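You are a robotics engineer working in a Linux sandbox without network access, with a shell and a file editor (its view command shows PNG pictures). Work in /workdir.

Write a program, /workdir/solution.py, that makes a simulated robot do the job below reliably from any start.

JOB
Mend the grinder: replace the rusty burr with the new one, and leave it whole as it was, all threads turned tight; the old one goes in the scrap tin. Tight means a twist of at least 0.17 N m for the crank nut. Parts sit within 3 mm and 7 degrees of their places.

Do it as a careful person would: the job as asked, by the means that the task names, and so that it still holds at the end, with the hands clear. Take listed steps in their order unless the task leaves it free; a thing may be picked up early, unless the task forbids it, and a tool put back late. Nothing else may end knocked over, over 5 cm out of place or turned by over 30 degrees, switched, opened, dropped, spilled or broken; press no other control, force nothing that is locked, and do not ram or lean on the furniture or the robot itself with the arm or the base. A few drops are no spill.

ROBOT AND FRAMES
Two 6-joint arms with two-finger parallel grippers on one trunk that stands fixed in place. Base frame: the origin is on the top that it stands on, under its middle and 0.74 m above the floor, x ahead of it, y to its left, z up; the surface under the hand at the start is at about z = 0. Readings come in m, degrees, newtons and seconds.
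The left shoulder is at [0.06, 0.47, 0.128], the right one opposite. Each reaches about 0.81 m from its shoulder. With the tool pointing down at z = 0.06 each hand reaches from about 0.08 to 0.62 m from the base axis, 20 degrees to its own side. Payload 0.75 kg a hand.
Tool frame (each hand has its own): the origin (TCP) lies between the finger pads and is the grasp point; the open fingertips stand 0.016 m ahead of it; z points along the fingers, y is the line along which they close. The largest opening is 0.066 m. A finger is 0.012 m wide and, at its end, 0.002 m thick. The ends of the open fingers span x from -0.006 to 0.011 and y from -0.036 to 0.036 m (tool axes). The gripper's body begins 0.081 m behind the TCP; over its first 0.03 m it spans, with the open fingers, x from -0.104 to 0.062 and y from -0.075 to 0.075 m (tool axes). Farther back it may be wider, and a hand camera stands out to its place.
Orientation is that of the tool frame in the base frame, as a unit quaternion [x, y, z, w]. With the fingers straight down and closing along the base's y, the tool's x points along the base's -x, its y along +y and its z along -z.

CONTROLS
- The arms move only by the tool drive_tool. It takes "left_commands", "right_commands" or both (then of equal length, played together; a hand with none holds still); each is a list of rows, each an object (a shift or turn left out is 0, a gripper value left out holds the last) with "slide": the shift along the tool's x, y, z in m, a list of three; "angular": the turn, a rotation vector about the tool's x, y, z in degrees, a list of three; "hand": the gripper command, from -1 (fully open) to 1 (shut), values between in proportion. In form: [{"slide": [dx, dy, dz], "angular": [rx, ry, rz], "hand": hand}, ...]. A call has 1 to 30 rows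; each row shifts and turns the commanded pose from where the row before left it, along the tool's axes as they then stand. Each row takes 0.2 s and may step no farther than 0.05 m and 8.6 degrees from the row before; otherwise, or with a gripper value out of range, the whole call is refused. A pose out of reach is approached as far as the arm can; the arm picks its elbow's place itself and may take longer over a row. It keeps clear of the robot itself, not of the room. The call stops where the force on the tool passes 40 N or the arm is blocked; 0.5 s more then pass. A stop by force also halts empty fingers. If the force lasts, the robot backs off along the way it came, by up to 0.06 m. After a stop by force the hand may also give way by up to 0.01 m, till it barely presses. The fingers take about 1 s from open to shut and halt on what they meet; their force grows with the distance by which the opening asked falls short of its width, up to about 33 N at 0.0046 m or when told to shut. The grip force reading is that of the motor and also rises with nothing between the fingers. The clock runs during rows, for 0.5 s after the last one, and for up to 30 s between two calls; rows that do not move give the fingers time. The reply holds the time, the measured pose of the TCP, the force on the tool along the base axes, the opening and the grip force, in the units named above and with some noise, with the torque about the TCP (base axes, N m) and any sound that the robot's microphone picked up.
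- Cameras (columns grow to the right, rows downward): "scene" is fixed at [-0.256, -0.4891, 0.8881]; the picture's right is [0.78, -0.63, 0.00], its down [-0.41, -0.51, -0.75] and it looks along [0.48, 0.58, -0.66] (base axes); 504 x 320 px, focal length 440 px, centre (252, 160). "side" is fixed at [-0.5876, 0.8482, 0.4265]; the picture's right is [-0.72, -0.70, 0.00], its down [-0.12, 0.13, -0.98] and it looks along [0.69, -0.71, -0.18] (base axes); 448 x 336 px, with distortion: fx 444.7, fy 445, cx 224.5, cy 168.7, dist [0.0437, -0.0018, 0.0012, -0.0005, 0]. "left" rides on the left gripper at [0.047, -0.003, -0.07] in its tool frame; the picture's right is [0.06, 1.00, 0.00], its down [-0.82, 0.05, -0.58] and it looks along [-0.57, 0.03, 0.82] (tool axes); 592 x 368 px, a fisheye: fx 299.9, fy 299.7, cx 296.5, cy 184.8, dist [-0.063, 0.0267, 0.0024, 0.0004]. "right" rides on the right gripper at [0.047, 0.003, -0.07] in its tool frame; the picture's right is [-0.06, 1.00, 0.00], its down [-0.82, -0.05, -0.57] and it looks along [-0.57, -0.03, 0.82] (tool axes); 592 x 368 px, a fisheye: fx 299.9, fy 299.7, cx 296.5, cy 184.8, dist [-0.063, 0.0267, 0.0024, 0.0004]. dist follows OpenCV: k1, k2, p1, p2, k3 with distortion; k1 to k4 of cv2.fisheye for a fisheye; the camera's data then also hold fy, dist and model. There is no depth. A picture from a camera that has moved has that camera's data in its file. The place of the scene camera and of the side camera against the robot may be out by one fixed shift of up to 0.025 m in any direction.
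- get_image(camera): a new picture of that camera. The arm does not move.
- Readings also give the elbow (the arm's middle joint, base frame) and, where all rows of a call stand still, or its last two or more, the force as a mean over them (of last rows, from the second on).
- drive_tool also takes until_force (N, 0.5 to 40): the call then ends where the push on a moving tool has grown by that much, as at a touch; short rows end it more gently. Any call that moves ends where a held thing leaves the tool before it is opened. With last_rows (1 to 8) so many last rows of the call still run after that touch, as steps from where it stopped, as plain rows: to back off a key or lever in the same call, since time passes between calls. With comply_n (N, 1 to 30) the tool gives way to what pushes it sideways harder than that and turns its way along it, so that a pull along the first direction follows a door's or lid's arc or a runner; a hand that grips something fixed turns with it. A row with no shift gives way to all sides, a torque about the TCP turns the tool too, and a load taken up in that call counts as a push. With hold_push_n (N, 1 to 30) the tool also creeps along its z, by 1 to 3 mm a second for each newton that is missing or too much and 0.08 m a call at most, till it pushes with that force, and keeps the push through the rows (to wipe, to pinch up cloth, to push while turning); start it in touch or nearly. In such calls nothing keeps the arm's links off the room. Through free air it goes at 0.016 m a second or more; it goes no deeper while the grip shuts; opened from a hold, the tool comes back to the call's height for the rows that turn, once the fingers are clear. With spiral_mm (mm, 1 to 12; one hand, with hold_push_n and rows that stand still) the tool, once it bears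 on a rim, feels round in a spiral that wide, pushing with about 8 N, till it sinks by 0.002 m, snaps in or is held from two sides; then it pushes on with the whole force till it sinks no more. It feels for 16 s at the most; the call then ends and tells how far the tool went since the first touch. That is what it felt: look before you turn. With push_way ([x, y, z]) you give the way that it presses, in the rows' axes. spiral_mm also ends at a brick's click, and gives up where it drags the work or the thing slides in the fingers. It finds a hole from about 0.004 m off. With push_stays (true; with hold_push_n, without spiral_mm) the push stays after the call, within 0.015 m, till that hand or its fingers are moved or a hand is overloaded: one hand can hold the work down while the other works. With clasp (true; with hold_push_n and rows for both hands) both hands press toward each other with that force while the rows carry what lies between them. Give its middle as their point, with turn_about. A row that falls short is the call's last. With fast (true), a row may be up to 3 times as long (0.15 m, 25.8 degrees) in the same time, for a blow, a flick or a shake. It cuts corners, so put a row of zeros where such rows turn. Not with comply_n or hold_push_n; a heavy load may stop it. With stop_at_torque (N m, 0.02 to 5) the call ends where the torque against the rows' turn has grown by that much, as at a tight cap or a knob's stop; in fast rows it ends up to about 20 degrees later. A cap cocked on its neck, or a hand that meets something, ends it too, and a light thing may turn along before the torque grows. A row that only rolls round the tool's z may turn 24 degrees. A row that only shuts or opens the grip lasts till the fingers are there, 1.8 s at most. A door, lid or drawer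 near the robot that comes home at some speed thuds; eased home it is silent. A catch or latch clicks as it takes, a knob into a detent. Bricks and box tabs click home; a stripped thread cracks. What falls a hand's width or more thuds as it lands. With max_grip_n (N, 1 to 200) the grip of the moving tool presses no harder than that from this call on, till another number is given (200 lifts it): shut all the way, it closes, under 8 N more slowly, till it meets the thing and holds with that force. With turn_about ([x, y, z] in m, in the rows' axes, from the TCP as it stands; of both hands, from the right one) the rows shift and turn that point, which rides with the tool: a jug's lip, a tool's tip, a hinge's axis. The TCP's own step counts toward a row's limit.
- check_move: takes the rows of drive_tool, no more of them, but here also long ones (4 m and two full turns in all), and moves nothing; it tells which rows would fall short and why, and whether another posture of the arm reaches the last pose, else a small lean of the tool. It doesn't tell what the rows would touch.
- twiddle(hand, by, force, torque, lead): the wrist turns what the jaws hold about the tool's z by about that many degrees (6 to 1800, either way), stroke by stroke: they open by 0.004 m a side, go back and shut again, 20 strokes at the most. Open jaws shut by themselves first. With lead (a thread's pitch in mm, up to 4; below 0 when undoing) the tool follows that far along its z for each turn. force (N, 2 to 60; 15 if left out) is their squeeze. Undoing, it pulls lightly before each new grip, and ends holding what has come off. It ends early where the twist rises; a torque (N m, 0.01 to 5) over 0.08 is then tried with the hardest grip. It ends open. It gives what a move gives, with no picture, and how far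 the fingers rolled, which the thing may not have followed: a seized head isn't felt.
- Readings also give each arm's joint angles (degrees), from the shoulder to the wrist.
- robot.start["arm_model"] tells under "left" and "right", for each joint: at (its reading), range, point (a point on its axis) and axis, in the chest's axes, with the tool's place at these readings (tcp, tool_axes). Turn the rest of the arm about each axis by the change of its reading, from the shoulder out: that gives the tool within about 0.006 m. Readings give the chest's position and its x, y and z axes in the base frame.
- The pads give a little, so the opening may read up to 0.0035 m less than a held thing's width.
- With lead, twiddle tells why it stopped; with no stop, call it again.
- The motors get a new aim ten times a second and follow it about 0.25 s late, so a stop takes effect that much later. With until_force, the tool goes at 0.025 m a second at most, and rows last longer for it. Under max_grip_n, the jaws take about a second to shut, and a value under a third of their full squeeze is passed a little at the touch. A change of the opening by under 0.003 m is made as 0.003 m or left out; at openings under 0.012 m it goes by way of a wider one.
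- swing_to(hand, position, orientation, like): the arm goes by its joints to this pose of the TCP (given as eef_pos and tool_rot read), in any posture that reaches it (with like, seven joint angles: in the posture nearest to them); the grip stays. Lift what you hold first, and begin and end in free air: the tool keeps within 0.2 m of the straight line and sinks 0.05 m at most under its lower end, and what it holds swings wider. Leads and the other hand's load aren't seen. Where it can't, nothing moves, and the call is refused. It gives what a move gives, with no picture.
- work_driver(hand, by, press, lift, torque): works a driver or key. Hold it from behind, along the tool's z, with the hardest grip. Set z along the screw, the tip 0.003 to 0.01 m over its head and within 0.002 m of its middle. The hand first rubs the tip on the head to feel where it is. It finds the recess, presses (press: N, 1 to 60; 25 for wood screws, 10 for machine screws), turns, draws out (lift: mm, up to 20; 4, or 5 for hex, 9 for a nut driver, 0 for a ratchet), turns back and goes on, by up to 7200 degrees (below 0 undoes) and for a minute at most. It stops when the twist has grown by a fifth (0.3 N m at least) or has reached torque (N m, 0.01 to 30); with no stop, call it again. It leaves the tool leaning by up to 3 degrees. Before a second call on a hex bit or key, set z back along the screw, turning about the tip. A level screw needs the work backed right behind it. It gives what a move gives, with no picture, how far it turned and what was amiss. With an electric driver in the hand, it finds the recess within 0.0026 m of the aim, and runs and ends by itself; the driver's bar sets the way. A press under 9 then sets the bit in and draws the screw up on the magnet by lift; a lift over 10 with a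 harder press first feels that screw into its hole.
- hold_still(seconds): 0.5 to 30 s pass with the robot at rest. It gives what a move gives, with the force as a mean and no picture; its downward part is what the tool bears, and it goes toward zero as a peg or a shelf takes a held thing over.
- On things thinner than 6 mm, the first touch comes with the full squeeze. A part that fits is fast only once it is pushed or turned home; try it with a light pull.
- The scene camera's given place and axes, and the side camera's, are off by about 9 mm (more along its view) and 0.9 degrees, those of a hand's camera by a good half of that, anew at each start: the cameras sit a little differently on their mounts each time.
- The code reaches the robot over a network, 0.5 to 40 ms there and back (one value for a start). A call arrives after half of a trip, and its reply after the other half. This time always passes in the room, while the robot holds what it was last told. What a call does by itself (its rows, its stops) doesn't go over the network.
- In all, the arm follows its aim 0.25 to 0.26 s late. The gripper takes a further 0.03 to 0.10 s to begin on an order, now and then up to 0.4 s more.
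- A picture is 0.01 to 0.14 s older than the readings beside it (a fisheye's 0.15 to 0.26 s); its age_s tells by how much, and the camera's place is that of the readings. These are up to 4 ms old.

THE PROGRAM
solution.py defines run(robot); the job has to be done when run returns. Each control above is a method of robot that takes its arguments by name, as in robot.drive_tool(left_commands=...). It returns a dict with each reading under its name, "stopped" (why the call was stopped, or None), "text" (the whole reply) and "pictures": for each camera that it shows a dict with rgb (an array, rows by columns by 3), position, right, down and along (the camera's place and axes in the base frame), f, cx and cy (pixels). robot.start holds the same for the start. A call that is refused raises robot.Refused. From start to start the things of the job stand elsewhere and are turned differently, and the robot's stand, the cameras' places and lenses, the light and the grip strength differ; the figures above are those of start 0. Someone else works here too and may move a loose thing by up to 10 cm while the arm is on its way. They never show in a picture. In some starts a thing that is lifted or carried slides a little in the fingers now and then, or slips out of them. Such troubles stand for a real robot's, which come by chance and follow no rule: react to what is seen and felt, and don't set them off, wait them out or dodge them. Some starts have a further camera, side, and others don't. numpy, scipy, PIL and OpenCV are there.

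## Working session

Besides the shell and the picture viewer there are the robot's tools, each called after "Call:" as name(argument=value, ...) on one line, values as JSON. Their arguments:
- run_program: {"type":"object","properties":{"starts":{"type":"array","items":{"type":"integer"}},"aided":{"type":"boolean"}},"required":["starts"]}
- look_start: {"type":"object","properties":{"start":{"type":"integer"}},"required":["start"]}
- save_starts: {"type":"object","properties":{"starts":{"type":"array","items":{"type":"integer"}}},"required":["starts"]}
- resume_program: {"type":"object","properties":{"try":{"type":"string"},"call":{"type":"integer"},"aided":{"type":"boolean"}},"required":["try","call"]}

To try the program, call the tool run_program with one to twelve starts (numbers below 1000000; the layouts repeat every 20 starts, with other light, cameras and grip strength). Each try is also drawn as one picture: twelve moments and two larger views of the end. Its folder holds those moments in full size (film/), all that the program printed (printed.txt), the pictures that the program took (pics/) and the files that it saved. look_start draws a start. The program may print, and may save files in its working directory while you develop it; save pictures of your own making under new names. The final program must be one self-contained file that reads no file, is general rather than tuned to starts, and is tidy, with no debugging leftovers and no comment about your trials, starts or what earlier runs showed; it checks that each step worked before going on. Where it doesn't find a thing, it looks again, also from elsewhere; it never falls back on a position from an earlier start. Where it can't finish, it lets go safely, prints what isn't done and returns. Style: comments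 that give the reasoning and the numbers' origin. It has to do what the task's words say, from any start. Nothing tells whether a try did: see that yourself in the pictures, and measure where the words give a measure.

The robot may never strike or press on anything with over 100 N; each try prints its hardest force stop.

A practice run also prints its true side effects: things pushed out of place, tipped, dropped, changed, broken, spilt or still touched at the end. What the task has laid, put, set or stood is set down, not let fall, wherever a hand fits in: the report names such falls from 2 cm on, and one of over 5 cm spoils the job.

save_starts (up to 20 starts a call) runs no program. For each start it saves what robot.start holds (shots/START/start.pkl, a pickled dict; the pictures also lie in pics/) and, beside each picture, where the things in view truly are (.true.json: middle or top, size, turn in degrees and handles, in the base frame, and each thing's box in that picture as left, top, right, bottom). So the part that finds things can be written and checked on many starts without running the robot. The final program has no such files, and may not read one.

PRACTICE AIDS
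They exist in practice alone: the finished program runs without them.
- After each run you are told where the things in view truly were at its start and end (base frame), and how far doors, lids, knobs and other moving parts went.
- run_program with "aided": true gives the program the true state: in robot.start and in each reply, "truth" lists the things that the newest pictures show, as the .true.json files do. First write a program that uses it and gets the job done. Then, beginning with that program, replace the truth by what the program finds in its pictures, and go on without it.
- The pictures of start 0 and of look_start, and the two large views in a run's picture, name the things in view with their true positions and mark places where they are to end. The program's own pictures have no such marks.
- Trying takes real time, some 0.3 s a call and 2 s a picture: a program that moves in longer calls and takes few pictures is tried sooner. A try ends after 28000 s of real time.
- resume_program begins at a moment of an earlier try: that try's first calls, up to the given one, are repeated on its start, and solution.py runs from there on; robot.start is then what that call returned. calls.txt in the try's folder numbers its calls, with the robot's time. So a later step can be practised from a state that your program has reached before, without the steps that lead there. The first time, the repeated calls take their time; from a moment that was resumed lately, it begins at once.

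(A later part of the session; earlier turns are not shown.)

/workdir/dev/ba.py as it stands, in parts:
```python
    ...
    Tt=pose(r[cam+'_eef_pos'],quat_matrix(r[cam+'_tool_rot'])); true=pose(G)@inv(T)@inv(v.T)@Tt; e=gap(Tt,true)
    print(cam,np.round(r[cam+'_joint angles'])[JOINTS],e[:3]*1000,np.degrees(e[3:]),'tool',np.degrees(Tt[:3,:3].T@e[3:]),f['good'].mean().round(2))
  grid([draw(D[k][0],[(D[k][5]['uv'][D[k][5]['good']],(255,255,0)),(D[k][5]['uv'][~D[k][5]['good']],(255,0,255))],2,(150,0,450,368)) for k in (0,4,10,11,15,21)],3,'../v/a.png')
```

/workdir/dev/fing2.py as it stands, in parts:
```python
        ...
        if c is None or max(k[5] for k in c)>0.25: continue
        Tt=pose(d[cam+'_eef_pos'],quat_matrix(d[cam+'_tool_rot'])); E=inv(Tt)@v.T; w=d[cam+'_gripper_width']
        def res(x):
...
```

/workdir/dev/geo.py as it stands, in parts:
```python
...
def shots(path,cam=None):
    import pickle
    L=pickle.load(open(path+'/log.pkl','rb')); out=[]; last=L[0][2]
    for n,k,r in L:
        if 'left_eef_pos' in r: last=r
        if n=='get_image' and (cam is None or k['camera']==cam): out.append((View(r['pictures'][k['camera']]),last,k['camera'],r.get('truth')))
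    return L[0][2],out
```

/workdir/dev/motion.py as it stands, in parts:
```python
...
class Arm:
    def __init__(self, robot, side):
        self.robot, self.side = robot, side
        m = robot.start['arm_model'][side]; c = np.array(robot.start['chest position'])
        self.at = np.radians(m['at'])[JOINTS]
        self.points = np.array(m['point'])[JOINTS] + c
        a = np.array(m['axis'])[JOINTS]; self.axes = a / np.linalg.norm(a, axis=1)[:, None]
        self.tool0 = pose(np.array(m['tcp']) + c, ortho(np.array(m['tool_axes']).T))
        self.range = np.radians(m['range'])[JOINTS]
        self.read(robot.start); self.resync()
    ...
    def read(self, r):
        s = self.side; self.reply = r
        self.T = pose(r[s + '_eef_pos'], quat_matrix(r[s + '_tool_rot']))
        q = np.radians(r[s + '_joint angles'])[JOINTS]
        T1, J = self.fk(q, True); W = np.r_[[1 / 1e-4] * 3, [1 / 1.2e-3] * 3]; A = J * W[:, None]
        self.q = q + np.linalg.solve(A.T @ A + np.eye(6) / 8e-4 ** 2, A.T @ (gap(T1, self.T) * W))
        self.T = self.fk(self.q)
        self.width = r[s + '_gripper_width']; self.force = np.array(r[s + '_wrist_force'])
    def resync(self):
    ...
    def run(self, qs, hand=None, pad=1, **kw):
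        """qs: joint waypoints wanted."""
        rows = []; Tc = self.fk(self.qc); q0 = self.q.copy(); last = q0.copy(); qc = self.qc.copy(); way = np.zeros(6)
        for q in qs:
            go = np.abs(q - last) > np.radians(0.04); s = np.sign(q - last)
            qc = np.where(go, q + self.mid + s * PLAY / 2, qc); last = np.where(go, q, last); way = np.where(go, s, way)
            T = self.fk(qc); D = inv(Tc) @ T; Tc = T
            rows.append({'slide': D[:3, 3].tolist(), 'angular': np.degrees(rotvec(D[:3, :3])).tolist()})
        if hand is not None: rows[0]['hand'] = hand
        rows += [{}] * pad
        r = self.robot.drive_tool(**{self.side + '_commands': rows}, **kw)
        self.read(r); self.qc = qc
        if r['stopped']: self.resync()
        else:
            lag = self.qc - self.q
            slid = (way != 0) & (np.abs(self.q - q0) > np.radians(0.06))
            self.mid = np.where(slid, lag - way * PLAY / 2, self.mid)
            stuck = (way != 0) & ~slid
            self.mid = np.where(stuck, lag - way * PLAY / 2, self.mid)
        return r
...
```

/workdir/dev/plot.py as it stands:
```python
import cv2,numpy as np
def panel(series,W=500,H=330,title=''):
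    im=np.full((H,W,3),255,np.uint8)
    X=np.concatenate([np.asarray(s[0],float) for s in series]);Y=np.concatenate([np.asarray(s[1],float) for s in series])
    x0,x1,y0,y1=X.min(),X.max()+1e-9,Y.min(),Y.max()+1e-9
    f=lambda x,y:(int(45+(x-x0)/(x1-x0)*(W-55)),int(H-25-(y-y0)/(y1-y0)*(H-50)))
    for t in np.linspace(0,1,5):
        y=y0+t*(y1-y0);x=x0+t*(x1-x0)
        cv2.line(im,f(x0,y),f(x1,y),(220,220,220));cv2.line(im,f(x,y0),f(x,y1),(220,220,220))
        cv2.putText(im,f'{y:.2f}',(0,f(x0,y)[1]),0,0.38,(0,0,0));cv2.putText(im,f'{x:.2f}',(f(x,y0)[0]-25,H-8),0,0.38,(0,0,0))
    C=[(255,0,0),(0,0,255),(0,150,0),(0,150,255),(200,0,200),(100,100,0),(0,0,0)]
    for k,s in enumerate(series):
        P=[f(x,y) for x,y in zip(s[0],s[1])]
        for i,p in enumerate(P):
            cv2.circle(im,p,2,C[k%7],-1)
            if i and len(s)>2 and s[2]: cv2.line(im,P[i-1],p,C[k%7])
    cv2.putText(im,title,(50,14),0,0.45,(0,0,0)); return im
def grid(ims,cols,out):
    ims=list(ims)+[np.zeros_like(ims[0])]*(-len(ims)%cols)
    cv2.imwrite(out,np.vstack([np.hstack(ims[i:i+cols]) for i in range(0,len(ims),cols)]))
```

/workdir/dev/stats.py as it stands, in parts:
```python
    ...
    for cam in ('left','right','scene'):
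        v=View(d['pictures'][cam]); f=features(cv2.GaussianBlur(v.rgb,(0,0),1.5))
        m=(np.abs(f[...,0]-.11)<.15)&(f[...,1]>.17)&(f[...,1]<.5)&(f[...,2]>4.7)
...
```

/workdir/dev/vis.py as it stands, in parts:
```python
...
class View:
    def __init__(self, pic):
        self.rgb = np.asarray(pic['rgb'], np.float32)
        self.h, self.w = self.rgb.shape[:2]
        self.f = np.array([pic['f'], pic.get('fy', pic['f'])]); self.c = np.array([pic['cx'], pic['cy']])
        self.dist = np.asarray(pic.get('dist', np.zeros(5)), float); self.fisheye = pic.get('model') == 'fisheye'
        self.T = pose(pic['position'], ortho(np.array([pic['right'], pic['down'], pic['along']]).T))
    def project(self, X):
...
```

```bash
cd /workdir; mkdir -p src; cat > src/a_base.py <<'E'
import math
from collections import namedtuple

import cv2
import numpy as np
from scipy.optimize import least_squares, nnls
from scipy.spatial.transform import Rotation

MM = 0.001
DEG = math.pi / 180
UP = np.array([0.0, 0.0, 1.0])


class Trouble(Exception):
    """A step cannot be finished; the message says why."""


# ---------------------------------------------------------------- poses (4 x 4 matrices)

def rot(vector):
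    return cv2.Rodrigues(np.asarray(vector, float))[0]


def rotvec(R):
    axis = np.array([R[2, 1] - R[1, 2], R[0, 2] - R[2, 0], R[1, 0] - R[0, 1]]) / 2
    sine, cosine = np.linalg.norm(axis), (np.trace(R) - 1) / 2
    if cosine < -0.9:
        return Rotation.from_matrix(R).as_rotvec()
    return axis if sine < 1e-9 else axis * math.atan2(sine, cosine) / sine


def pose(place=(0, 0, 0), R=None):
    T = np.eye(4)
    T[:3, 3] = place
    if R is not None:
        T[:3, :3] = R
    return T


def upright(x, y, z, yaw=0.0):
    return pose((x, y, z), rot(yaw * UP))


def inv(T):
    return pose(-T[:3, :3].T @ T[:3, 3], T[:3, :3].T)


def apply(T, points):
    return np.asarray(points) @ T[:3, :3].T + T[:3, 3]


def gap(A, B):
    """Shift and turn, along the outer frame's axes, that take pose A to pose B."""
    return np.r_[B[:3, 3] - A[:3, 3], rotvec(B[:3, :3] @ A[:3, :3].T)]


def moved(T, step):
    return pose(T[:3, 3] + step[:3], rot(step[3:]) @ T[:3, :3])


def raised(T, height):
    return pose(height * UP) @ T


def yaw_of(T):
    return math.atan2(T[1, 0] - T[0, 1], T[0, 0] + T[1, 1])


def tilt_of(T):
    return math.acos(min(1.0, max(-1.0, T[2, 2])))


def wrap(angle, period=2 * math.pi):
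    return (angle + period / 2) % period - period / 2


def way(angle):
    return np.array([math.cos(angle), math.sin(angle), 0.0])


def square_up(axes):
    u, _, v = np.linalg.svd(np.array(axes, float).T)
    return u @ v


def downward(heading, lean=0.0):
    """Fingers down, the hand camera looking toward heading, the fingers leaning that way."""
    return rot(heading * UP) @ rot([0, -lean, 0]) @ np.diag([-1.0, 1.0, -1.0])
E
cat > src/b_vision.py <<'E'


# ---------------------------------------------------------------- pictures

# Colour of each material as log(r/g), log(g/b) and log brightness, then their spreads, in a
# picture that is balanced on the table top.
COLOURS = {
    "table": ((0.12, 0.29, 5.10), (0.045, 0.07, 0.25)),
    "wood": ((0.44, 0.49, 4.60), (0.11, 0.16, 0.42)),
    "green": ((-0.50, 0.36, 3.75), (0.25, 0.18, 0.55)),
    "brass": ((0.33, 1.40, 4.30), (0.13, 0.40, 0.60)),
    "black": ((0.09, 0.10, 3.75), (0.09, 0.11, 0.42)),
    "red": ((1.35, 0.12, 4.20), (0.35, 0.18, 0.45)),
    "rust": ((0.48, 0.18, 3.70), (0.17, 0.13, 0.50)),
    "steel": ((0.06, 0.08, 5.00), (0.07, 0.09, 0.42)),
}


def sample(image, pixels):
    grid = np.asarray(pixels, np.float32).reshape(len(pixels), -1, 2)
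    values = cv2.remap(image, grid[..., 0], grid[..., 1], cv2.INTER_LINEAR,
                       borderMode=cv2.BORDER_REPLICATE)
    return values.reshape(*np.shape(pixels)[:-1], *image.shape[2:])


class View:
    """One picture with its lens, and for each material how well each pixel matches it."""

    def __init__(self, picture):
        raw = np.asarray(picture["rgb"], np.float32)
        self.height, self.width = raw.shape[:2]
        self.focal = np.array([picture["f"], picture.get("fy", picture["f"])])
        self.centre = np.array([picture["cx"], picture["cy"]])
        self.dist = np.asarray(picture.get("dist", np.zeros(5)), float)
        self.fisheye = picture.get("model") == "fisheye"
        self.T = pose(picture["position"],
                      square_up([picture["right"], picture["down"], picture["along"]]))
        self.rgb = cv2.GaussianBlur(raw, (0, 0), 0.6)
        logs = np.log(self.rgb + 8)
        colour = np.dstack([logs[..., 0] - logs[..., 1], logs[..., 1] - logs[..., 2],
                            np.log(self.rgb.mean(2) + 8)])
        table = np.float32(COLOURS["table"][0])
        on_table = (np.abs(colour - table) < (0.13, 0.14, 0.45)).all(2) & (raw.max(2) < 252)
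        if on_table.mean() > 0.04:
            colour -= np.median(colour[on_table], 0) - table
        self.colour = colour
        like = {name: np.exp(-0.5 * (((colour - np.float32(mean)) / np.float32(spread)) ** 2)
                             .sum(2)) / np.float32(np.prod(spread))
                for name, (mean, spread) in COLOURS.items()}
        total = sum(like.values()) + 0.02
        self.like = {name: value / total for name, value in like.items()}
        self.hidden = np.zeros(raw.shape[:2], np.uint8)

    def project(self, points):
        """Pixels of points given in the camera's frame."""
        X, k = np.asarray(points, float), self.dist
        if self.fisheye:
            r = np.hypot(X[..., 0], X[..., 1]) + 1e-12
            t = np.minimum(np.arctan2(r, X[..., 2]), 1.5)
            t2 = t * t
            bent = t * (1 + t2 * (k[0] + t2 * (k[1] + t2 * (k[2] + t2 * k[3]))))
            return X[..., :2] * (bent / r)[..., None] * self.focal + self.centre
        xy = X[..., :2] / np.maximum(X[..., 2:], 1e-3)
        r2 = np.minimum((xy ** 2).sum(-1, keepdims=True), 2)
        return xy * (1 + r2 * (k[0] + r2 * k[1])) * self.focal + self.centre

    def rays(self, pixels):
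        """Unit rays in the camera's frame."""
        xy, k = (np.asarray(pixels, float) - self.centre) / self.focal, self.dist
        t = r = np.linalg.norm(xy, axis=-1, keepdims=True) + 1e-12
        for _ in range(6):
            t2 = t * t
            higher = t2 * (k[2] + t2 * k[3]) if self.fisheye else 0
            t = r / (1 + t2 * (k[0] + t2 * (k[1] + higher)))
        if not self.fisheye:
            t = np.arctan(t)
        return np.concatenate([xy / r * np.sin(t), np.cos(t)], -1)

    def shows(self, pixels, margin=4):
        inside = ((pixels > margin) & (pixels < (self.width - 1 - margin,
                                                 self.height - 1 - margin))).all(-1)
        return inside & (sample(self.hidden, pixels) == 0)


# ---------------------------------------------------------------- solids and their outlines

class Lathe:
    """A profile of (radius, height) points in mm, swept round an upright axis."""

    def __init__(self, stuff, profile, rims=None, at=(0, 0)):
        self.stuff, self.profile = stuff, np.array(profile, float) * MM
        self.rims = range(len(profile)) if rims is None else rims
        self.at = np.array([*at, 0]) * MM

    def hit(self, eye, rays):
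        o, (dx, dy, dz) = eye - self.at, rays.T
        best = np.full(len(rays), np.inf)
        with np.errstate(divide="ignore", invalid="ignore"):
            for (r0, z0), (r1, z1) in zip(self.profile[:-1], self.profile[1:]):
                if z0 == z1:
                    t = (z0 - o[2]) / dz
                    r = np.hypot(o[0] + t * dx, o[1] + t * dy)
                    best = np.where((t > 0) & (t < best) & ((r - r0) * (r - r1) <= 0), t, best)
                    continue
                slope = (r1 - r0) / (z1 - z0)
                r = r0 + slope * (o[2] - z0)
                a = dx * dx + dy * dy - (slope * dz) ** 2
                b = o[0] * dx + o[1] * dy - r * slope * dz
                root = np.sqrt(b * b - a * (o[0] ** 2 + o[1] ** 2 - r * r))
                for t in ((-b - root) / a, (-b + root) / a):
                    z = o[2] + t * dz
                    best = np.where((t > 0) & (t < best) & ((z - z0) * (z - z1) <= 0), t, best)
        return best

    def edges(self, eye, step):
        """Points and tangents of the rims, and of the flanks where the sight grazes them."""
        o, points, tangents = eye - self.at, [np.zeros((0, 3))], [np.zeros((0, 3))]
        for r, z in self.profile[list(self.rims)]:
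            a = np.linspace(0, 2 * np.pi, max(16, int(2 * np.pi * r / step)), endpoint=False)
            points.append(np.c_[r * np.cos(a), r * np.sin(a), np.full(len(a), z)])
            tangents.append(np.c_[-np.sin(a), np.cos(a), 0 * a])
        for (r0, z0), (r1, z1) in zip(self.profile[:-1], self.profile[1:]):
            if abs(z1 - z0) < 2 * MM:
                continue
            graze = (r0 + (r1 - r0) / (z1 - z0) * (o[2] - z0)) / (math.hypot(*o[:2]) + 1e-9)
            if abs(graze) > 0.98:
                continue
            count = max(1, int(abs(z1 - z0) / step))
            for side in (-1, 1):
                out = way(math.atan2(o[1], o[0]) + side * math.acos(graze))
                a, b = r0 * out + z0 * UP, r1 * out + z1 * UP
                points.append(a + np.outer((np.arange(count) + 0.5) / count, b - a))
                tangents.append(np.tile((b - a) / np.linalg.norm(b - a), (count, 1)))
        return np.vstack(points) + self.at, np.vstack(tangents)


class Box:
    """A block between the given x, y and z limits in mm."""

    def __init__(self, stuff, x, y, z):
        self.stuff = stuff
        self.low, self.high = np.array([x, y, z], float).T * MM

    def hit(self, eye, rays):
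        with np.errstate(divide="ignore", invalid="ignore"):
            a, b = (self.low - eye) / rays, (self.high - eye) / rays
        near, far = np.minimum(a, b).max(1), np.maximum(a, b).min(1)
        return np.where((near <= far) & (near > 0), near, np.inf)

    def edges(self, eye, step):
        points, tangents = [], []
        for i, j, k in ((0, 1, 2), (1, 2, 0), (2, 0, 1)):
            length = self.high[i] - self.low[i]
            count = int(length / step)
            for a in (self.low, self.high):
                for b in (self.low, self.high):
                    line = np.zeros((count, 3))
                    line[:, i] = self.low[i] + (np.arange(count) + 0.5) / max(count, 1) * length
                    line[:, j], line[:, k] = a[j], b[k]
                    points.append(line)
                    tangents.append(np.tile(np.eye(3)[i], (count, 1)))
        return np.vstack(points), np.vstack(tangents)


def cast(items, rays):
    """Depth and index (-1: none) of the first of the (solid, pose) items that each ray meets."""
    depths = np.array([solid.hit(inv(T)[:3, 3], rays @ T[:3, :3]) for solid, T in items])
    first = depths.min(0)
    return first, np.where(np.isfinite(first), depths.argmin(0), -1)


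# Edge points in the camera's frame, their pixels, outward normals and the material within.
Outline = namedtuple("Outline", "points pixels normals stuff")


def normals_of(view, points, tangents):
    pixels = view.project(points)
    along = view.project(points + 1e-4 * tangents) - pixels
    along /= np.linalg.norm(along, axis=1, keepdims=True) + 1e-12
    return pixels, np.c_[along[:, 1], -along[:, 0]]


def outline(view, solids, T, others=(), spacing=5):
    """Visible edges of solids at pose T where the material changes; others may hide them."""
    eye = inv(T)[:3, 3]
    step = spacing * np.linalg.norm(eye - centre_of(solids)) / view.focal[0]
    found = [solid.edges(eye, step) for solid in solids]
    owner = np.concatenate([np.full(len(points), i) for i, (points, _) in enumerate(found)])
    points = apply(T, np.vstack([points for points, _ in found]))
    pixels, normals = normals_of(view, points, np.vstack([t for _, t in found]) @ T[:3, :3].T)
    keep = view.shows(pixels)
    owner, points, pixels, normals = owner[keep], points[keep], pixels[keep], normals[keep]
    items = [(solid, T) for solid in solids] + list(others)
    depth, index = cast(items, view.rays(np.vstack([pixels, pixels + normals, pixels - normals])))
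    depth, (_, ahead, behind) = depth[:len(pixels)], np.split(index, 3)
    flip = (ahead == owner) & (behind != owner)
    normals[flip] *= -1
    inner, outer = np.where(flip, ahead, behind), np.where(flip, behind, ahead)
    stuff = np.array([solid.stuff for solid, _ in items] + ["none"])
    keep = ((depth > np.linalg.norm(points, axis=1) - 4 * MM) & (inner == owner)
            & (stuff[inner] != stuff[outer]))
    return Outline(points[keep], pixels[keep], normals[keep], stuff[inner][keep])


def centre_of(solids):
    first = solids[0]
    if isinstance(first, Box):
        return (first.low + first.high) / 2
    return first.at + first.profile[:, 1].mean() * UP


# ---------------------------------------------------------------- fitting outlines to a picture

def find_edges(view, edge, reach):
    """How far along each normal the material ends (pixels), and how sure that is (0 to 1)."""
    s = np.arange(-reach - 2, reach + 2.01, 0.5)
    across = np.c_[-edge.normals[:, 1], edge.normals[:, 0]]
    grid = (edge.pixels[:, None, None] + s[None, :, None, None] * edge.normals[:, None, None]
            + np.array([-1, 0, 1])[None, None, :, None] * across[:, None, None])
    rgb = sample(view.rgb, grid).mean(2)
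    like = np.zeros(rgb.shape[:2])
    for stuff in set(edge.stuff):
        mine = edge.stuff == stuff
        like[mine] = sample(view.like[stuff], grid[mine]).mean(2)
    change = np.linalg.norm(rgb[:, 2:] - rgb[:, :-2], axis=2)[:, 2:-2]
    inner, s = change[:, 1:-1], s[4:-4]
    contrast = inner / (rgb.mean(2)[:, 4:-4] + 20)
    score = (((inner >= change[:, :-2]) & (inner > change[:, 2:]))
             * np.clip(like[:, :-8] - like[:, 8:], 0, 1) * np.minimum(contrast / 0.12, 1)
             * (1 + 0.3 * np.minimum(contrast, 1)) * (1 - 0.3 * (s / reach) ** 2))
    rows, best = np.arange(len(score)), score.argmax(1)
    a, b, c = (change[rows, best + i] for i in range(3))
    score = score[rows, best]
    return (s[best] + np.clip(0.25 * (a - c) / np.minimum(a - 2 * b + c, -1e-6), -0.5, 0.5),
            np.minimum(score / 0.5, 1) * (score > 0.12))


def best_shift(view, edge, reach):
    """The shift in pixels that lays an outline best over its materials."""
    steps = np.arange(-reach, reach + 1, 2.0)
    shifts = np.stack(np.meshgrid(steps, steps), -1).reshape(-1, 2)
    total = np.zeros(len(shifts))
    for stuff in set(edge.stuff):
        mine = np.flatnonzero(edge.stuff == stuff)
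        some = mine[::max(1, len(mine) // 60)]
        like = cv2.GaussianBlur(view.like[stuff], (0, 0), 1.5)
        at, out = edge.pixels[some][:, None] + shifts, 3 * edge.normals[some][:, None]
        total += len(mine) ** 0.5 * (sample(like, at - out) - sample(like, at + out)).mean(0)
    return shifts[total.argmax()]


# A fitted pose, its information matrix (shift and turn in the thing's own axes), the share of
# the outline that the picture bears out, and the number of such points.
Fit = namedtuple("Fit", "T info share count")
NO_FIT = Fit(np.eye(4), np.zeros((6, 6)), 0.0, 0)


def fit(view, outline_at, guess, spread, pivot=(0, 0, 0), shift=0, reaches=(9, 6, 4, 3, 2, 2)):
    """Moves a pose (in the camera's frame) till its outline lies on the picture's edges.

    spread is how far the guess is trusted, as shifts and turns about pivot in the thing's own
    axes; with shift, the outline is first sought that many pixels round the guess.
    """
    about = pose(pivot)
    start = T = guess @ about
    prior = np.diag(1 / np.square(spread))
    for reach in ([None] if shift else []) + list(reaches):
        edge = outline_at(T @ inv(about))
        if len(edge.pixels) < 12:
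            return NO_FIT
        slope = np.stack([((view.project(edge.points + 1e-5 * axis) - edge.pixels)
                           * edge.normals).sum(1) / 1e-5 for axis in T[:3, :3].T], 1)
        J = np.c_[slope, np.cross(apply(inv(T), edge.points), slope)]
        if reach is None:
            off, sure, reach = edge.normals @ best_shift(view, edge, shift), 1.0, 1000
        else:
            off, sure = find_edges(view, edge, reach)
        back, step = gap(np.eye(4), inv(T) @ start), np.zeros(6)
        for _ in range(5):
            # Neighbouring points share their errors, so each counts as good to one pixel.
            weight = sure / (1 + ((off - J @ step) / max(0.5, reach / 4)) ** 2)
            info = J.T @ (J * weight[:, None])
            step = np.linalg.solve(info + prior, J.T @ (weight * off) + prior @ back)
        T = T @ moved(np.eye(4), step)
    good = (sure > 0) & (np.abs(off - J @ step) < 1.2)
    return Fit(T @ inv(about), info, good.mean(), int(good.sum()))
E
cat > src/c_model.py <<'E'


# ---------------------------------------------------------------- the grinder and the fingers

BODY = [
    Box("wood", (-60.2, 60.2), (-60.2, 60.2), (89.2, 97)),
    Box("wood", (-54.5, 54.5), (-54.5, 54.5), (10, 89.2)),
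    Box("wood", (-60.8, 60.8), (-77, 77), (0, 10)),
    Lathe("black", [(32, 97), (32, 106.5), (26, 106.5)], rims=[0, 1]),
]
HOPPER = [
    Lathe("green", [(29.1, 107), (29.1, 119.5), (50.2, 151), (50.2, 152), (47.7, 152),
                    (25.5, 119.5)], rims=[0, 2, 3]),
    Lathe("green", [(10.9, 138), (10.9, 169), (5, 169)], rims=[0, 1]),
    Box("green", (-3.5, 3.5), (-44, 44), (142, 147)),
]
CRANK = [
    Lathe("black", [(10.9, 169), (10.9, 181), (4, 181)], rims=[0, 1]),
    Box("black", (-6.9, 6.9), (-89, 0), (169.5, 174)),
    Lathe("wood", [(7, 174), (7, 181.1), (12.9, 189), (12.9, 203.9), (10.6, 207.5), (7, 209),
                   (0, 209)], rims=range(6), at=(0, -82.2)),
]
NUT = [Lathe("brass", [(7.1, 181), (7.1, 186.7), (12.5, 186.7), (12.5, 195), (3.2, 195)],
             rims=[0, 2, 3])]


def finger_edges(width):
    """Three straight outline edges of each finger, as (side, from, to) in the tool frame."""
    for side in (-1, 1):
        near, far = (np.array([x * MM, side * width / 2, 16 * MM]) for x in (9.6, -0.8))
        yield side, far + 55 * MM * np.array([-0.37, side * 0.10, -1]), far
        yield side, far, near
        yield side, near, near + 22 * MM * np.array([0.20, side * 0.43, -1])


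def finger_outline(view, width, T):
    points, tangents = [], []
    for side, a, b in finger_edges(width):
        share = np.linspace(0.12, 0.88, max(8, int(np.linalg.norm(b - a) / (1.5 * MM))))
        points.append(a + np.outer(share, b - a))
        tangents.append(np.tile(side * (a - b), (len(share), 1)))
    points = apply(T, np.vstack(points))
    pixels, normals = normals_of(view, points, np.vstack(tangents) @ T[:3, :3].T)
    keep = view.shows(pixels)
    return Outline(points[keep], pixels[keep], normals[keep], np.full(keep.sum(), "black"))


def hide_fingers(view, width, T):
    """Marks the pixels that the fingers and their carriers cover."""
    for side in (-1, 1):
        corners = np.array([(-27, 7, -54), (-0.8, 0, 16), (9.6, 0, 16), (13.6, 8.6, -4),
                            (17, 30, -20), (18, 70, -22), (-27, 90, -54)]) * (MM, side * MM, MM)
        corners[:, 1] += side * width / 2
        rim = np.vstack([np.linspace(a, b, 10) for a, b in zip(corners, np.roll(corners, -1, 0))])
        shape = [np.round(view.project(apply(T, rim))).astype(np.int32)]
        cv2.fillPoly(view.hidden, shape, 1)
        cv2.polylines(view.hidden, shape, True, 1, 7)
    view.hidden[view.rays(np.dstack(np.meshgrid(np.arange(view.width), np.arange(view.height))))
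                [..., 2] < 0.47] = 1
E
cat > dev/load.py <<'E'
import glob,pickle,sys
import numpy as np
np.set_printoptions(suppress=True,precision=2,linewidth=200)
exec(compile(''.join(open(f).read() for f in sorted(glob.glob('/workdir/src/*.py'))),'core','exec'))
from plot import grid
def draw(view,sets,s=2,crop=None,gain=1,text=None):
    im=cv2.resize(np.clip(view.rgb[:,:,::-1]*gain,0,255).astype(np.uint8),None,fx=s,fy=s,interpolation=cv2.INTER_CUBIC)
    for uv,c in sets:
        for u in uv: cv2.circle(im,tuple(np.round(((u+0.5)*s-0.5)*8).astype(int)),8,c,-1,cv2.LINE_AA,3)
    if view.fisheye: im=im[::-1,::-1]
    if crop: im=im[int(crop[1]*s):int(crop[3]*s),int(crop[0]*s):int(crop[2]*s)]
    im=np.ascontiguousarray(im)
    if text: cv2.putText(im,text,(3,14),0,0.5,(0,255,255),1)
    return im
def marks(view,edge):
    if len(edge.pixels)==0: return []
    off,sure=find_edges(view,edge,2); g=(sure>0)&(np.abs(off)<1.2)
    return [(edge.pixels[g],(255,255,0)),(edge.pixels[~g],(255,0,255))]
def shots(path,cam=None):
    L=pickle.load(open(path+'/log.pkl','rb')); out=[]; last=L[0][2]
    for n,k,r in L:
        if n=='note' : continue
        if 'left_eef_pos' in r: last=r
        if n=='get_image' and (cam is None or k['camera']==cam): out.append((View(r['pictures'][k['camera']]),last,k['camera'],r.get('truth')))
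    return L[0][2],out
def read_pose(r,cam): return pose(r[cam+'_eef_pos'],Rotation.from_quat(r[cam+'_tool_rot']).as_matrix())
E
cd dev; cat > t1.py <<'E'
from load import *
def calib(v,w,T0):
    e=finger_outline(v,w,T0); e=Outline(*[a[::3] for a in e])
    g=np.arange(-20,21,2.)*MM; S=np.stack(np.meshgrid(g,g,g),-1).reshape(-1,3)
    L=cv2.GaussianBlur(v.like['black'],(0,0),3); at=v.project(e.points[:,None]+S); out=5*e.normals[:,None]
    sc=(sample(L,at-out)-sample(L,at+out)).mean(0)
    return fit(v,lambda T:finger_outline(v,w,T),pose(S[sc.argmax()])@T0,[.005]*3+[.4*DEG]*3,pivot=(0,0,.01))
ims=[];A=[]
for s in range(20):
    d=pickle.load(open(f'../shots/{s}/start.pkl','rb'))
    for cam in ('left','right'):
        v=View(d['pictures'][cam]); T0=inv(v.T)@read_pose(d,cam); w=d[cam+'_gripper_width']
        f=calib(v,w,T0); g=gap(np.eye(4),inv(T0)@f.T); A.append(np.r_[g[:3]*1000,g[3:]/DEG,f.share])
        if s in (0,4): 
            m=marks(v,finger_outline(v,w,f.T)); hide_fingers(v,w,f.T); v.rgb[...,0]+=v.hidden*40; ims.append(draw(v,m,1))
A=np.array(A);print(A.mean(0),A.std(0),A[:,6].min()); print(A[[0,9]])
st,S=shots('../runs/004_start0'); T=None
for v,r,cam,_ in S[:5]:
    T0=inv(v.T)@read_pose(r,cam); w=r[cam+'_gripper_width']; f=calib(v,w,T0); print(gap(np.eye(4),inv(T0)@f.T)*[1000,1000,1000,57,57,57],f.share)
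    if w<.03: m=marks(v,finger_outline(v,w,f.T)); hide_fingers(v,w,f.T); v.rgb[...,0]+=v.hidden*40; ims.append(draw(v,m,1))
grid(ims,3,'../v/a.png')
E
python3 t1.py
```

```text
[  5.29   1.01 -18.24   0.    -0.05   0.     0.11] [ 8.6  17.55  7.49  0.06  0.02  0.04  0.04] 0.047619047619047616
[[ -0.42  19.77 -27.     0.05  -0.05  -0.03   0.15]
 [ 16.26 -10.24 -11.31   0.04  -0.04  -0.02   0.06]]
[ -1.33  20.96 -26.92   0.05  -0.05  -0.03] 0.13636363636363635
[  6.48  16.56 -18.48   0.05  -0.05  -0.03] 0.10483870967741936
[  4.74 -19.77 -16.08  -0.02  -0.01   0.  ] 0.056
[ 5.75 19.3  -6.78  0.05 -0.03 -0.03] 0.047619047619047616
[ 7.91 18.18 28.12 -0.04 -0.    0.01] 0.12698412698412698
```

View /workdir/v/a.png

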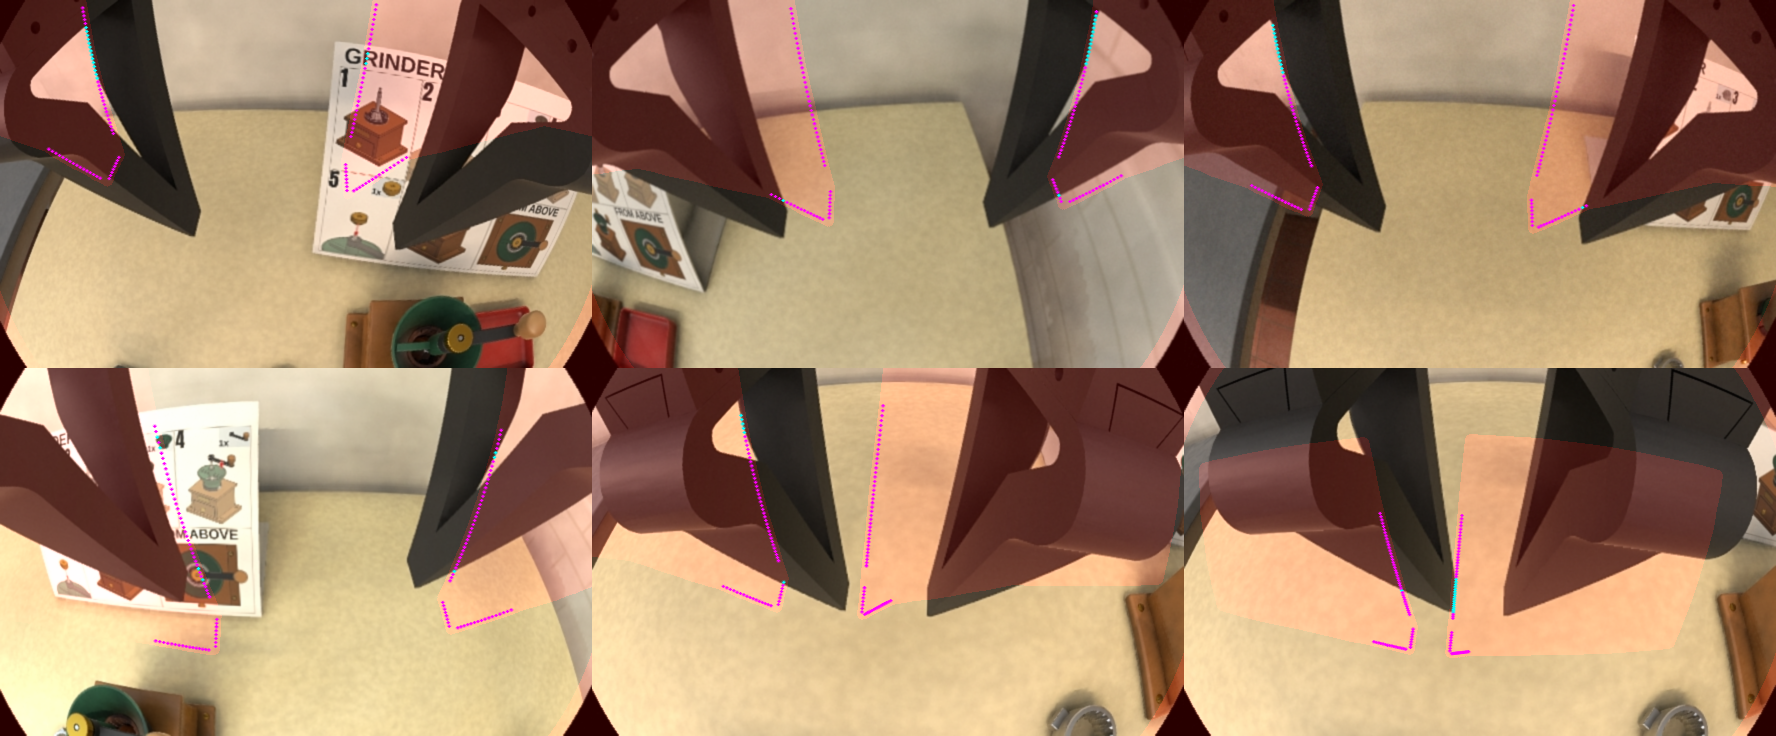

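```bash
cd /workdir; sed -i 's/np.tile(side \* (a - b)/np.tile(side * (b - a)/' src/c_model.py; cd dev; python3 t1.py
```

```text
[-0.21 -0.49 -0.76  0.06 -0.24  0.09  0.99] [4.63 2.63 5.44 0.33 0.22 0.34 0.01] 0.9603174603174603
[[  1.72  -0.72   1.16   0.05  -0.21   0.69   0.99]
 [  3.03  -0.83 -13.71  -0.21  -0.04  -0.4    0.96]]
[ 1.81 -0.4   1.37 -0.01 -0.22  0.64] 1.0
[ 1.81 -0.3   1.01  0.05 -0.22  0.65] 1.0
[ 1.73 -0.34  1.19  0.11 -0.2   0.59] 1.0
[ 1.92 -0.47  1.14 -0.02 -0.22  0.5 ] 1.0
[ 1.47 -0.72  2.19 -0.14 -0.2   0.37] 1.0
```

View /workdir/v/a.png

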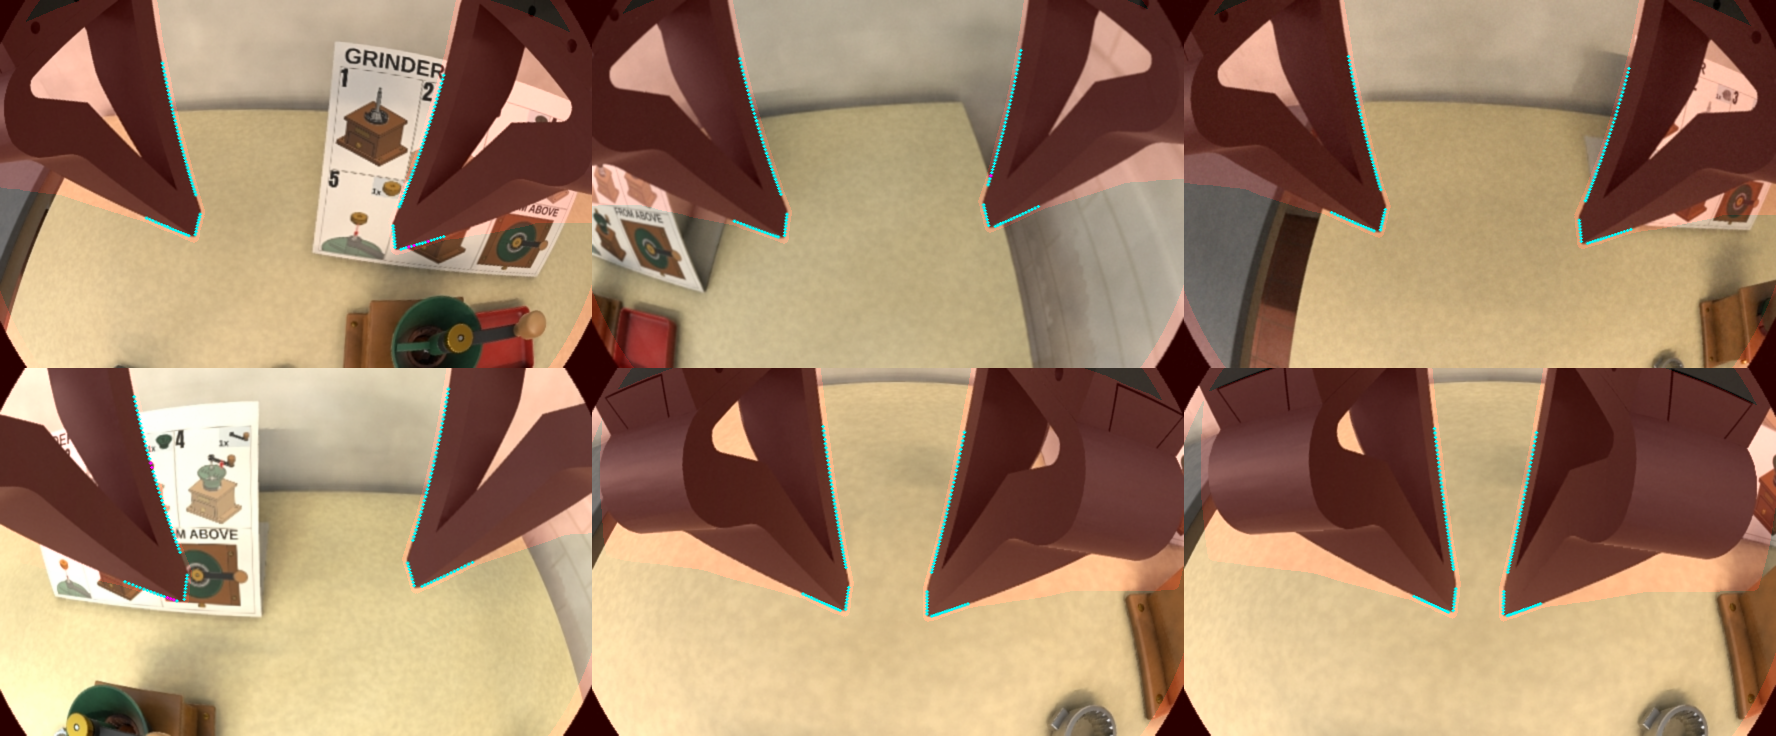

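```bash
cd /workdir; cat > src/d_hand.py <<'E'


# ---------------------------------------------------------------- one arm and its camera

JOINTS = [0, 1, 3, 4, 5, 6]
# Friction lets each joint stand anywhere within this band round its command (measured by
# running the joints slowly to and fro).
PLAY = np.array([0.72, 1.45, 1.2, 0.35, 0.5, 0.65]) * DEG
OPEN = 0.066


class Hand:
    """An arm. Its poses are true ones: the readings plus joint offsets found by its camera."""

    def __init__(self, robot, side):
        self.robot, self.side = robot, side
        model, chest = robot.start["arm_model"][side], np.array(robot.start["chest position"])
        self.at = np.radians(model["at"])[JOINTS]
        self.limits = np.radians(model["range"])[JOINTS]
        self.points = np.array(model["point"])[JOINTS] + chest
        self.axes = np.array(model["axis"])[JOINTS]
        self.axes /= np.linalg.norm(self.axes, axis=1, keepdims=True)
        self.tool = pose(np.array(model["tcp"]) + chest, square_up(model["tool_axes"]))
        self.shoulder = self.points[1]
        self.offset = np.zeros(6)
        self.sightings = []
        self.read(robot.start)
        self.forget_command()
        self.home = self.q.copy()
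        view = View(robot.start["pictures"][side])
        self.eye = inv(self.T) @ view.T
        self.find_fingers(view)

    def fk(self, q):
        """Tool pose and Jacobian at joint angles q."""
        T, axes, points = np.eye(4), [], []
        for axis, point, angle in zip(self.axes, self.points, q - self.at):
            axes.append(T[:3, :3] @ axis)
            points.append(apply(T, point))
            R = rot(axis * angle)
            T = T @ pose(point - R @ point, R)
        T, axes = T @ self.tool, np.array(axes)
        return T, np.vstack([np.cross(axes, T[:3, 3] - np.array(points)).T, axes.T])

    def ik(self, T, q):
        """Joint readings near q that bring the tool truly to T, or None."""
        q = q + self.offset
        for _ in range(40):
            now, J = self.fk(q)
            error = gap(now, T)
            if np.abs(error).max() < 5e-6:
                return q - self.offset
            step = np.linalg.solve(J.T @ J + 1e-6 * np.eye(6), J.T @ error)
            q = q + step * min(1, 0.4 / np.abs(step).max())
            q[2] = max(q[2], 3 * DEG)
        return None

    @property
    def T(self):
        return self.fk(self.q + self.offset)[0]

    def read(self, reply):
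        side = self.side
        told = pose(reply[side + "_eef_pos"],
                    Rotation.from_quat(reply[side + "_tool_rot"]).as_matrix())
        q = np.radians(reply[side + "_joint angles"])[JOINTS]
        # Angles come in steps of 0.1 degree, the place in steps of 0.1 mm: blend the two.
        T, J = self.fk(q)
        weight = np.repeat([1 / 1e-4, 1 / 1.2e-3], 3)
        A = J * weight[:, None]
        self.q = q + np.linalg.solve(A.T @ A + np.eye(6) / 8e-4 ** 2, A.T @ (gap(T, told) * weight))
        self.width = reply[side + "_gripper_width"]
        self.force = np.array(reply[side + "_wrist_force"])
        self.reply = reply
        return reply

    def forget_command(self):
        """After a call that moved the arm by itself, its command is about where it stands."""
        self.command, self.sag = self.q.copy(), np.zeros(6)

    def send(self, commands, rest=0, **options):
        """Drives through joint commands, then stands still for rest rows."""
        rows, before = [], self.fk(self.command)[0]
        for q in commands:
            after = self.fk(q)[0]
            step = inv(before) @ after
            rows.append({"slide": step[:3, 3].tolist(),
                         "angular": (rotvec(step[:3, :3]) / DEG).tolist()})
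            before = after
        reply = self.read(self.robot.drive_tool(**{self.side + "_commands": rows + [{}] * rest},
                                                **options))
        if reply["stopped"]:
            self.forget_command()
        elif commands:
            self.command = commands[-1].copy()
        return reply

    def follow(self, path, **options):
        """Runs through joint readings, leading each joint by half its play the way it turns."""
        for first in range(0, len(path), 28):
            start, last, command = self.q, self.q, self.command
            sense, commands = np.zeros(6), []
            for q in path[first:first + 28]:
                turns = np.abs(q - last) > 0.1 * DEG
                sense = np.where(turns, np.sign(q - last), sense)
                command = np.where(turns, q + self.sag + 0.85 * sense * PLAY / 2, command)
                last = np.where(turns, q, last)
                commands.append(command)
            reply = self.send(commands, **options)
            if reply["stopped"]:
                break
            slid = (sense != 0) & (np.abs(self.q - start) > 0.3 * DEG)
            lag = self.command - self.q - 0.85 * sense * PLAY / 2
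            self.sag += slid * 0.5 * (lag - self.sag)
        return reply

    def line(self, T, step=0.015, **options):
        """Moves the tool straight to T."""
        start, q, path = self.T, self.q, []
        whole = gap(start, T)
        count = max(1, math.ceil(np.linalg.norm(whole[:3]) / step),
                    math.ceil(np.linalg.norm(whole[3:]) / (5 * DEG)))
        for i in range(1, count + 1):
            q = self.ik(moved(start, whole * i / count), q)
            if q is None:
                raise Trouble(f"the {self.side} arm cannot reach {np.round(T[:3, 3], 3)}")
            path.append(q)
        return self.follow(path, **options)

    def settle(self, T, within=0.5 * MM, tries=8):
        """Creeps onto T, by choice with the joints that friction already lets slide that way."""
        weight = np.array([1, 1, 0.5, 0.08, 0.08, 0.08])
        for _ in range(tries):
            now, J = self.fk(self.q + self.offset)
            error = gap(now, T)
            if (math.hypot(*error[:2]) < within and abs(error[2]) < 3 * within
                    and np.linalg.norm(error[3:]) < 0.8 * DEG):
                return True
            A, lag = J * weight[:, None], self.command - self.q - self.sag
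            lever = np.linalg.norm(A, axis=0)
            slack = np.maximum(0, 0.4 - np.r_[lag / PLAY, -lag / PLAY])
            cost = np.diag(np.tile(lever, 2) * (0.12 + 0.7 * slack))
            both = nnls(np.vstack([np.c_[A, -A], cost]), np.r_[error * weight, np.zeros(12)])[0]
            step = both[:6] - both[6:]
            jump = np.sign(step) * np.maximum(0, 0.275 * PLAY - np.sign(step) * lag)
            step = np.clip((np.abs(step) * lever > 0.2 * MM) * (step + jump), -2 * DEG, 2 * DEG)
            self.send([self.command + step])
        return False

    def jaws(self, width, **options):
        rows = [{"hand": float(np.clip(1 - 2 * width / OPEN, -1, 1))}]
        return self.read(self.robot.drive_tool(**{self.side + "_commands": rows}, **options))

    def look(self):
        """A picture taken at rest, with the camera's true place and the fingers masked out."""
        self.read(self.robot.hold_still(seconds=0.5))
        view = View(self.robot.get_image(camera=self.side)["pictures"][self.side])
        view.T = self.T @ self.eye
        hide_fingers(view, self.width, inv(self.eye))
        return view

    def find_fingers(self, view):
        """Finds how the camera sits on the hand, from the open fingers' outline."""
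        guess = inv(self.eye)
        edge = finger_outline(view, self.width, guess)
        steps = np.arange(-22, 23, 2.0) * MM
        shifts = np.stack(np.meshgrid(steps, steps, steps), -1).reshape(-1, 3)
        black = cv2.GaussianBlur(view.like["black"], (0, 0), 3)
        at, out = view.project(edge.points[::3, None] + shifts), 5 * edge.normals[::3, None]
        best = shifts[(sample(black, at - out) - sample(black, at + out)).mean(0).argmax()]
        found = fit(view, lambda T: finger_outline(view, self.width, T), pose(best) @ guess,
                    [5 * MM] * 3 + [0.35 * DEG, 0.15 * DEG, 0.35 * DEG], pivot=(0, 0, 0.01))
        if found.share > 0.8:
            self.eye = inv(found.T)
        return found.share > 0.8
E
cat > dev/exp.py <<'E'
from load import *
import os
class Log:
    def __init__(s,robot):
        s.robot=robot; s.start=robot.start; s.Refused=robot.Refused; s.log=[('start',{},robot.start)]; s.f=open('out.txt','w')
    def __getattr__(s,n):
        def f(**k):
            r=getattr(s.robot,n)(**k); s.log.append((n,k,r)); return r
        return f
    def say(s,*a): print(f'[{len(s.log)-1}]',*a,file=s.f,flush=True)
    def save(s): pickle.dump(s.log,open('log.pkl','wb'))
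def extra(r):
    return ' | '.join(l for l in r['text'].split('\n') if not l.startswith(('t:','left','right','chest')))
def mmdeg(g): return np.r_[g[:3]*1000,g[3:]/DEG]
def truth(r,name):
    t=[t for t in r['truth'] if t['name']==name and 'centre' in t]
    return (t[0]['centre'],t[0].get('yaw'),t[0].get('tilt')) if t else None
def observe(h,G,solids,held=(),shift=0,say=print):
    v=h.look(); others=[(s,inv(h.eye)@T) for sol,T in held for s in sol]
    f=fit(v,lambda T:outline(v,solids,T,others),inv(v.T)@G,[.01]*3+[3*DEG]*3,pivot=(0,0,.14),shift=shift,reaches=(14,9,6,4,3,2,2) if shift else (6,4,3,2,2))
    true=G@inv(f.T)@inv(h.eye); e=gap(h.T,true); say('obs',mmdeg(e),round(f.share,2),f.count)
    if f.share>0.5:
        _,J=h.fk(h.q+h.offset); W=np.diag([1/.0003**2]*3+[1/.003**2]*3)
        h.offset=h.offset+np.linalg.solve(J.T@W@J+np.eye(6)/(1.5*DEG if shift else .3*DEG)**2,J.T@W@e)
    return v,f
E
cat > solution.py <<'E'
import sys; sys.path.insert(0,'/workdir/dev')
from exp import *
def run(robot):
    R=Log(robot)
    try: main(R)
    finally: R.save()
def main(R):
    say=R.say
    g=np.array(truth(R.start,'crank nut')[0]); g[2]=0; G=pose(g)
    side='left' if g[1]>0.01 or (abs(g[1])<0.01 and R.start['left_eef_pos'][1]<0.4) else 'right'; s=1 if side=='left' else -1
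    h=Hand(R,side); H=-90*s*DEG; ALL=BODY+HOPPER+CRANK+NUT
    def tr(*names):
        r=R.get_image(camera='scene'); say('truth',[(n,truth(r,n)) for n in names])
    h.line(pose([0.25,0.25*s,0.30],downward(H/2)),0.03)
    h.line(pose(g+[0,.06*s,.25],downward(H))); observe(h,G,ALL,shift=40,say=say)
    h.line(pose(g+[0,.02*s,.23],downward(H))); observe(h,G,ALL,say=say)
    h.jaws(0.045)
    T=pose(g+[0,0,.197],downward(H)); h.line(T,0.008); observe(h,G,ALL,say=say); h.settle(T); say(mmdeg(gap(T,h.T)),h.force)
    r=h.jaws(0); say('shut',h.width,r[side+'_gripper_force'],h.force); observe(h,G,ALL,say=say); tr('crank nut')
    for k in range(8):
        r=h.read(R.twiddle(hand=side,by=-360,force=30,lead=-1.0)); h.forget_command()
        say('tw',r['t'],mmdeg(gap(T,h.T)),h.width,h.force,r['stopped'],extra(r)); h.look(); tr('crank nut','grinder crank')
        if h.width<0.026: break
E
```

```text
(no output)
```

Call:
run_program(starts=[0], aided=true)

```text
start 0: the program ran to its end; ended at 375 s after 39 calls; force stops 0; side effects: spice crank is still touched; spice nut is still touched; picture: runs/007_start0/film.png
truly, at the start (base frame, m): new burr middle [0.186, 0.257, 0.011], turned 46.0 degrees; grinder hopper middle [0.245, 0.1, 0.138], turned -90.0 degrees; grinder crank middle [0.245, 0.058, 0.189], turned -90.0 degrees; crank nut middle [0.245, 0.1, 0.188], turned -90.0 degrees; rusty burr middle [0.245, 0.1, 0.108], turned -90.0 degrees; scrap tin top [0.239, -0.068, 0.004], turned 89.0 degrees; grinder drawer middle [0.227, 0.1, 0.028], slid to 0.0 (shut 0.0, open 0.065); leaflet middle [0.469, 0.013, 0.133], turned -97.0 degrees
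truly, at the end (base frame, m): new burr middle [0.186, 0.257, 0.011], turned 46.0 degrees; grinder hopper middle [0.245, 0.1, 0.138], turned -90.0 degrees; grinder crank middle [0.248, 0.058, 0.188], turned -86.0 degrees; crank nut middle [0.245, 0.1, 0.189], turned 70.0 degrees; rusty burr middle [0.245, 0.1, 0.108], turned -90.0 degrees; scrap tin top [0.239, -0.068, 0.004], turned 89.0 degrees; grinder drawer middle [0.227, 0.1, 0.028], slid to 0.0 (shut 0.0, open 0.065); scrap tin middle [0.239, -0.068, 0.013], turned 89.0 degrees; leaflet middle [0.469, 0.013, 0.133], turned -97.0 degrees
truly, parts that move: grinder drawer slides from 0 (shut) to 65 (open) mm: 0 at the start, 0 to 0 on the way, 0 at the end
```

```bash
cd /workdir; cat runs/007_start0/out.txt
```

```text
[4] obs [ 3.74  1.91 -1.95  1.38 -1.48  0.9 ] 0.93 372
[7] obs [ 0.45 -0.14 -0.21 -0.06  0.07  0.05] 0.94 357
[11] obs [ 0.17 -0.29  0.55  0.16 -0.13  0.1 ] 0.9 287
[15] [ 0.03  0.2   0.26 -0.19 -0.22  0.31] [ 3.  -7.   1.5]
[16] shut 0.0238 32.9 [ 2.3 -8.1  1.3]
[18] obs [-0.14 -0.01 -0.    0.31  0.02 -0.02] 0.92 272
[19] truth [('crank nut', ([0.245, 0.1, 0.189], -90.0, 0))]
[20] tw 88.2 [   0.18   -1.16   -2.87   -0.55   -0.64 -156.87] 0.0661 [-0.9  0.8 -0.6] None fingers rolled: -157.0 | strokes: 5
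[23] truth [('crank nut', ([0.245, 0.1, 0.189], 66.0, 0)), ('grinder crank', ([0.245, 0.058, 0.189], -90.0, 1))]
[24] tw 155.1 [   0.56   -2.48   -6.54   -2.05   -1.04 -156.18] 0.0661 [ 0.4 -3.7  2.1] None fingers rolled: -3.0 | strokes: 3
[27] truth [('crank nut', ([0.245, 0.1, 0.189], 67.0, 0)), ('grinder crank', ([0.245, 0.058, 0.188], -90.0, 1))]
[28] tw 225.8 [   0.47   -2.97   -6.55   -3.32   -1.14 -155.69] 0.0661 [ 0.5 -1.3  2.7] None fingers rolled: -3.0 | strokes: 3
[31] truth [('crank nut', ([0.245, 0.1, 0.189], 69.0, 0)), ('grinder crank', ([0.248, 0.058, 0.188], -85.0, 1))]
[32] tw 294.7 [   1.13   -3.75   -3.27   -4.65   -0.79 -155.53] 0.0661 [ 1.7 -3.2  1.9] None fingers rolled: -3.0 | strokes: 3
[35] truth [('crank nut', ([0.245, 0.1, 0.189], 70.0, 0)), ('grinder crank', ([0.248, 0.058, 0.188], -85.0, 1))]
[36] tw 374.2 [   1.84   -3.73   -4.95   -5.46   -0.67 -154.93] 0.0214 [ 2.2 -3.5  3.7] the arm has no room for the strokes fingers rolled: -2.0 | strokes: 3 | stopped: the arm has no room for the strokes
[39] truth [('crank nut', ([0.245, 0.1, 0.189], 70.0, 0)), ('grinder crank', ([0.248, 0.058, 0.188], -86.0, 1))]
```

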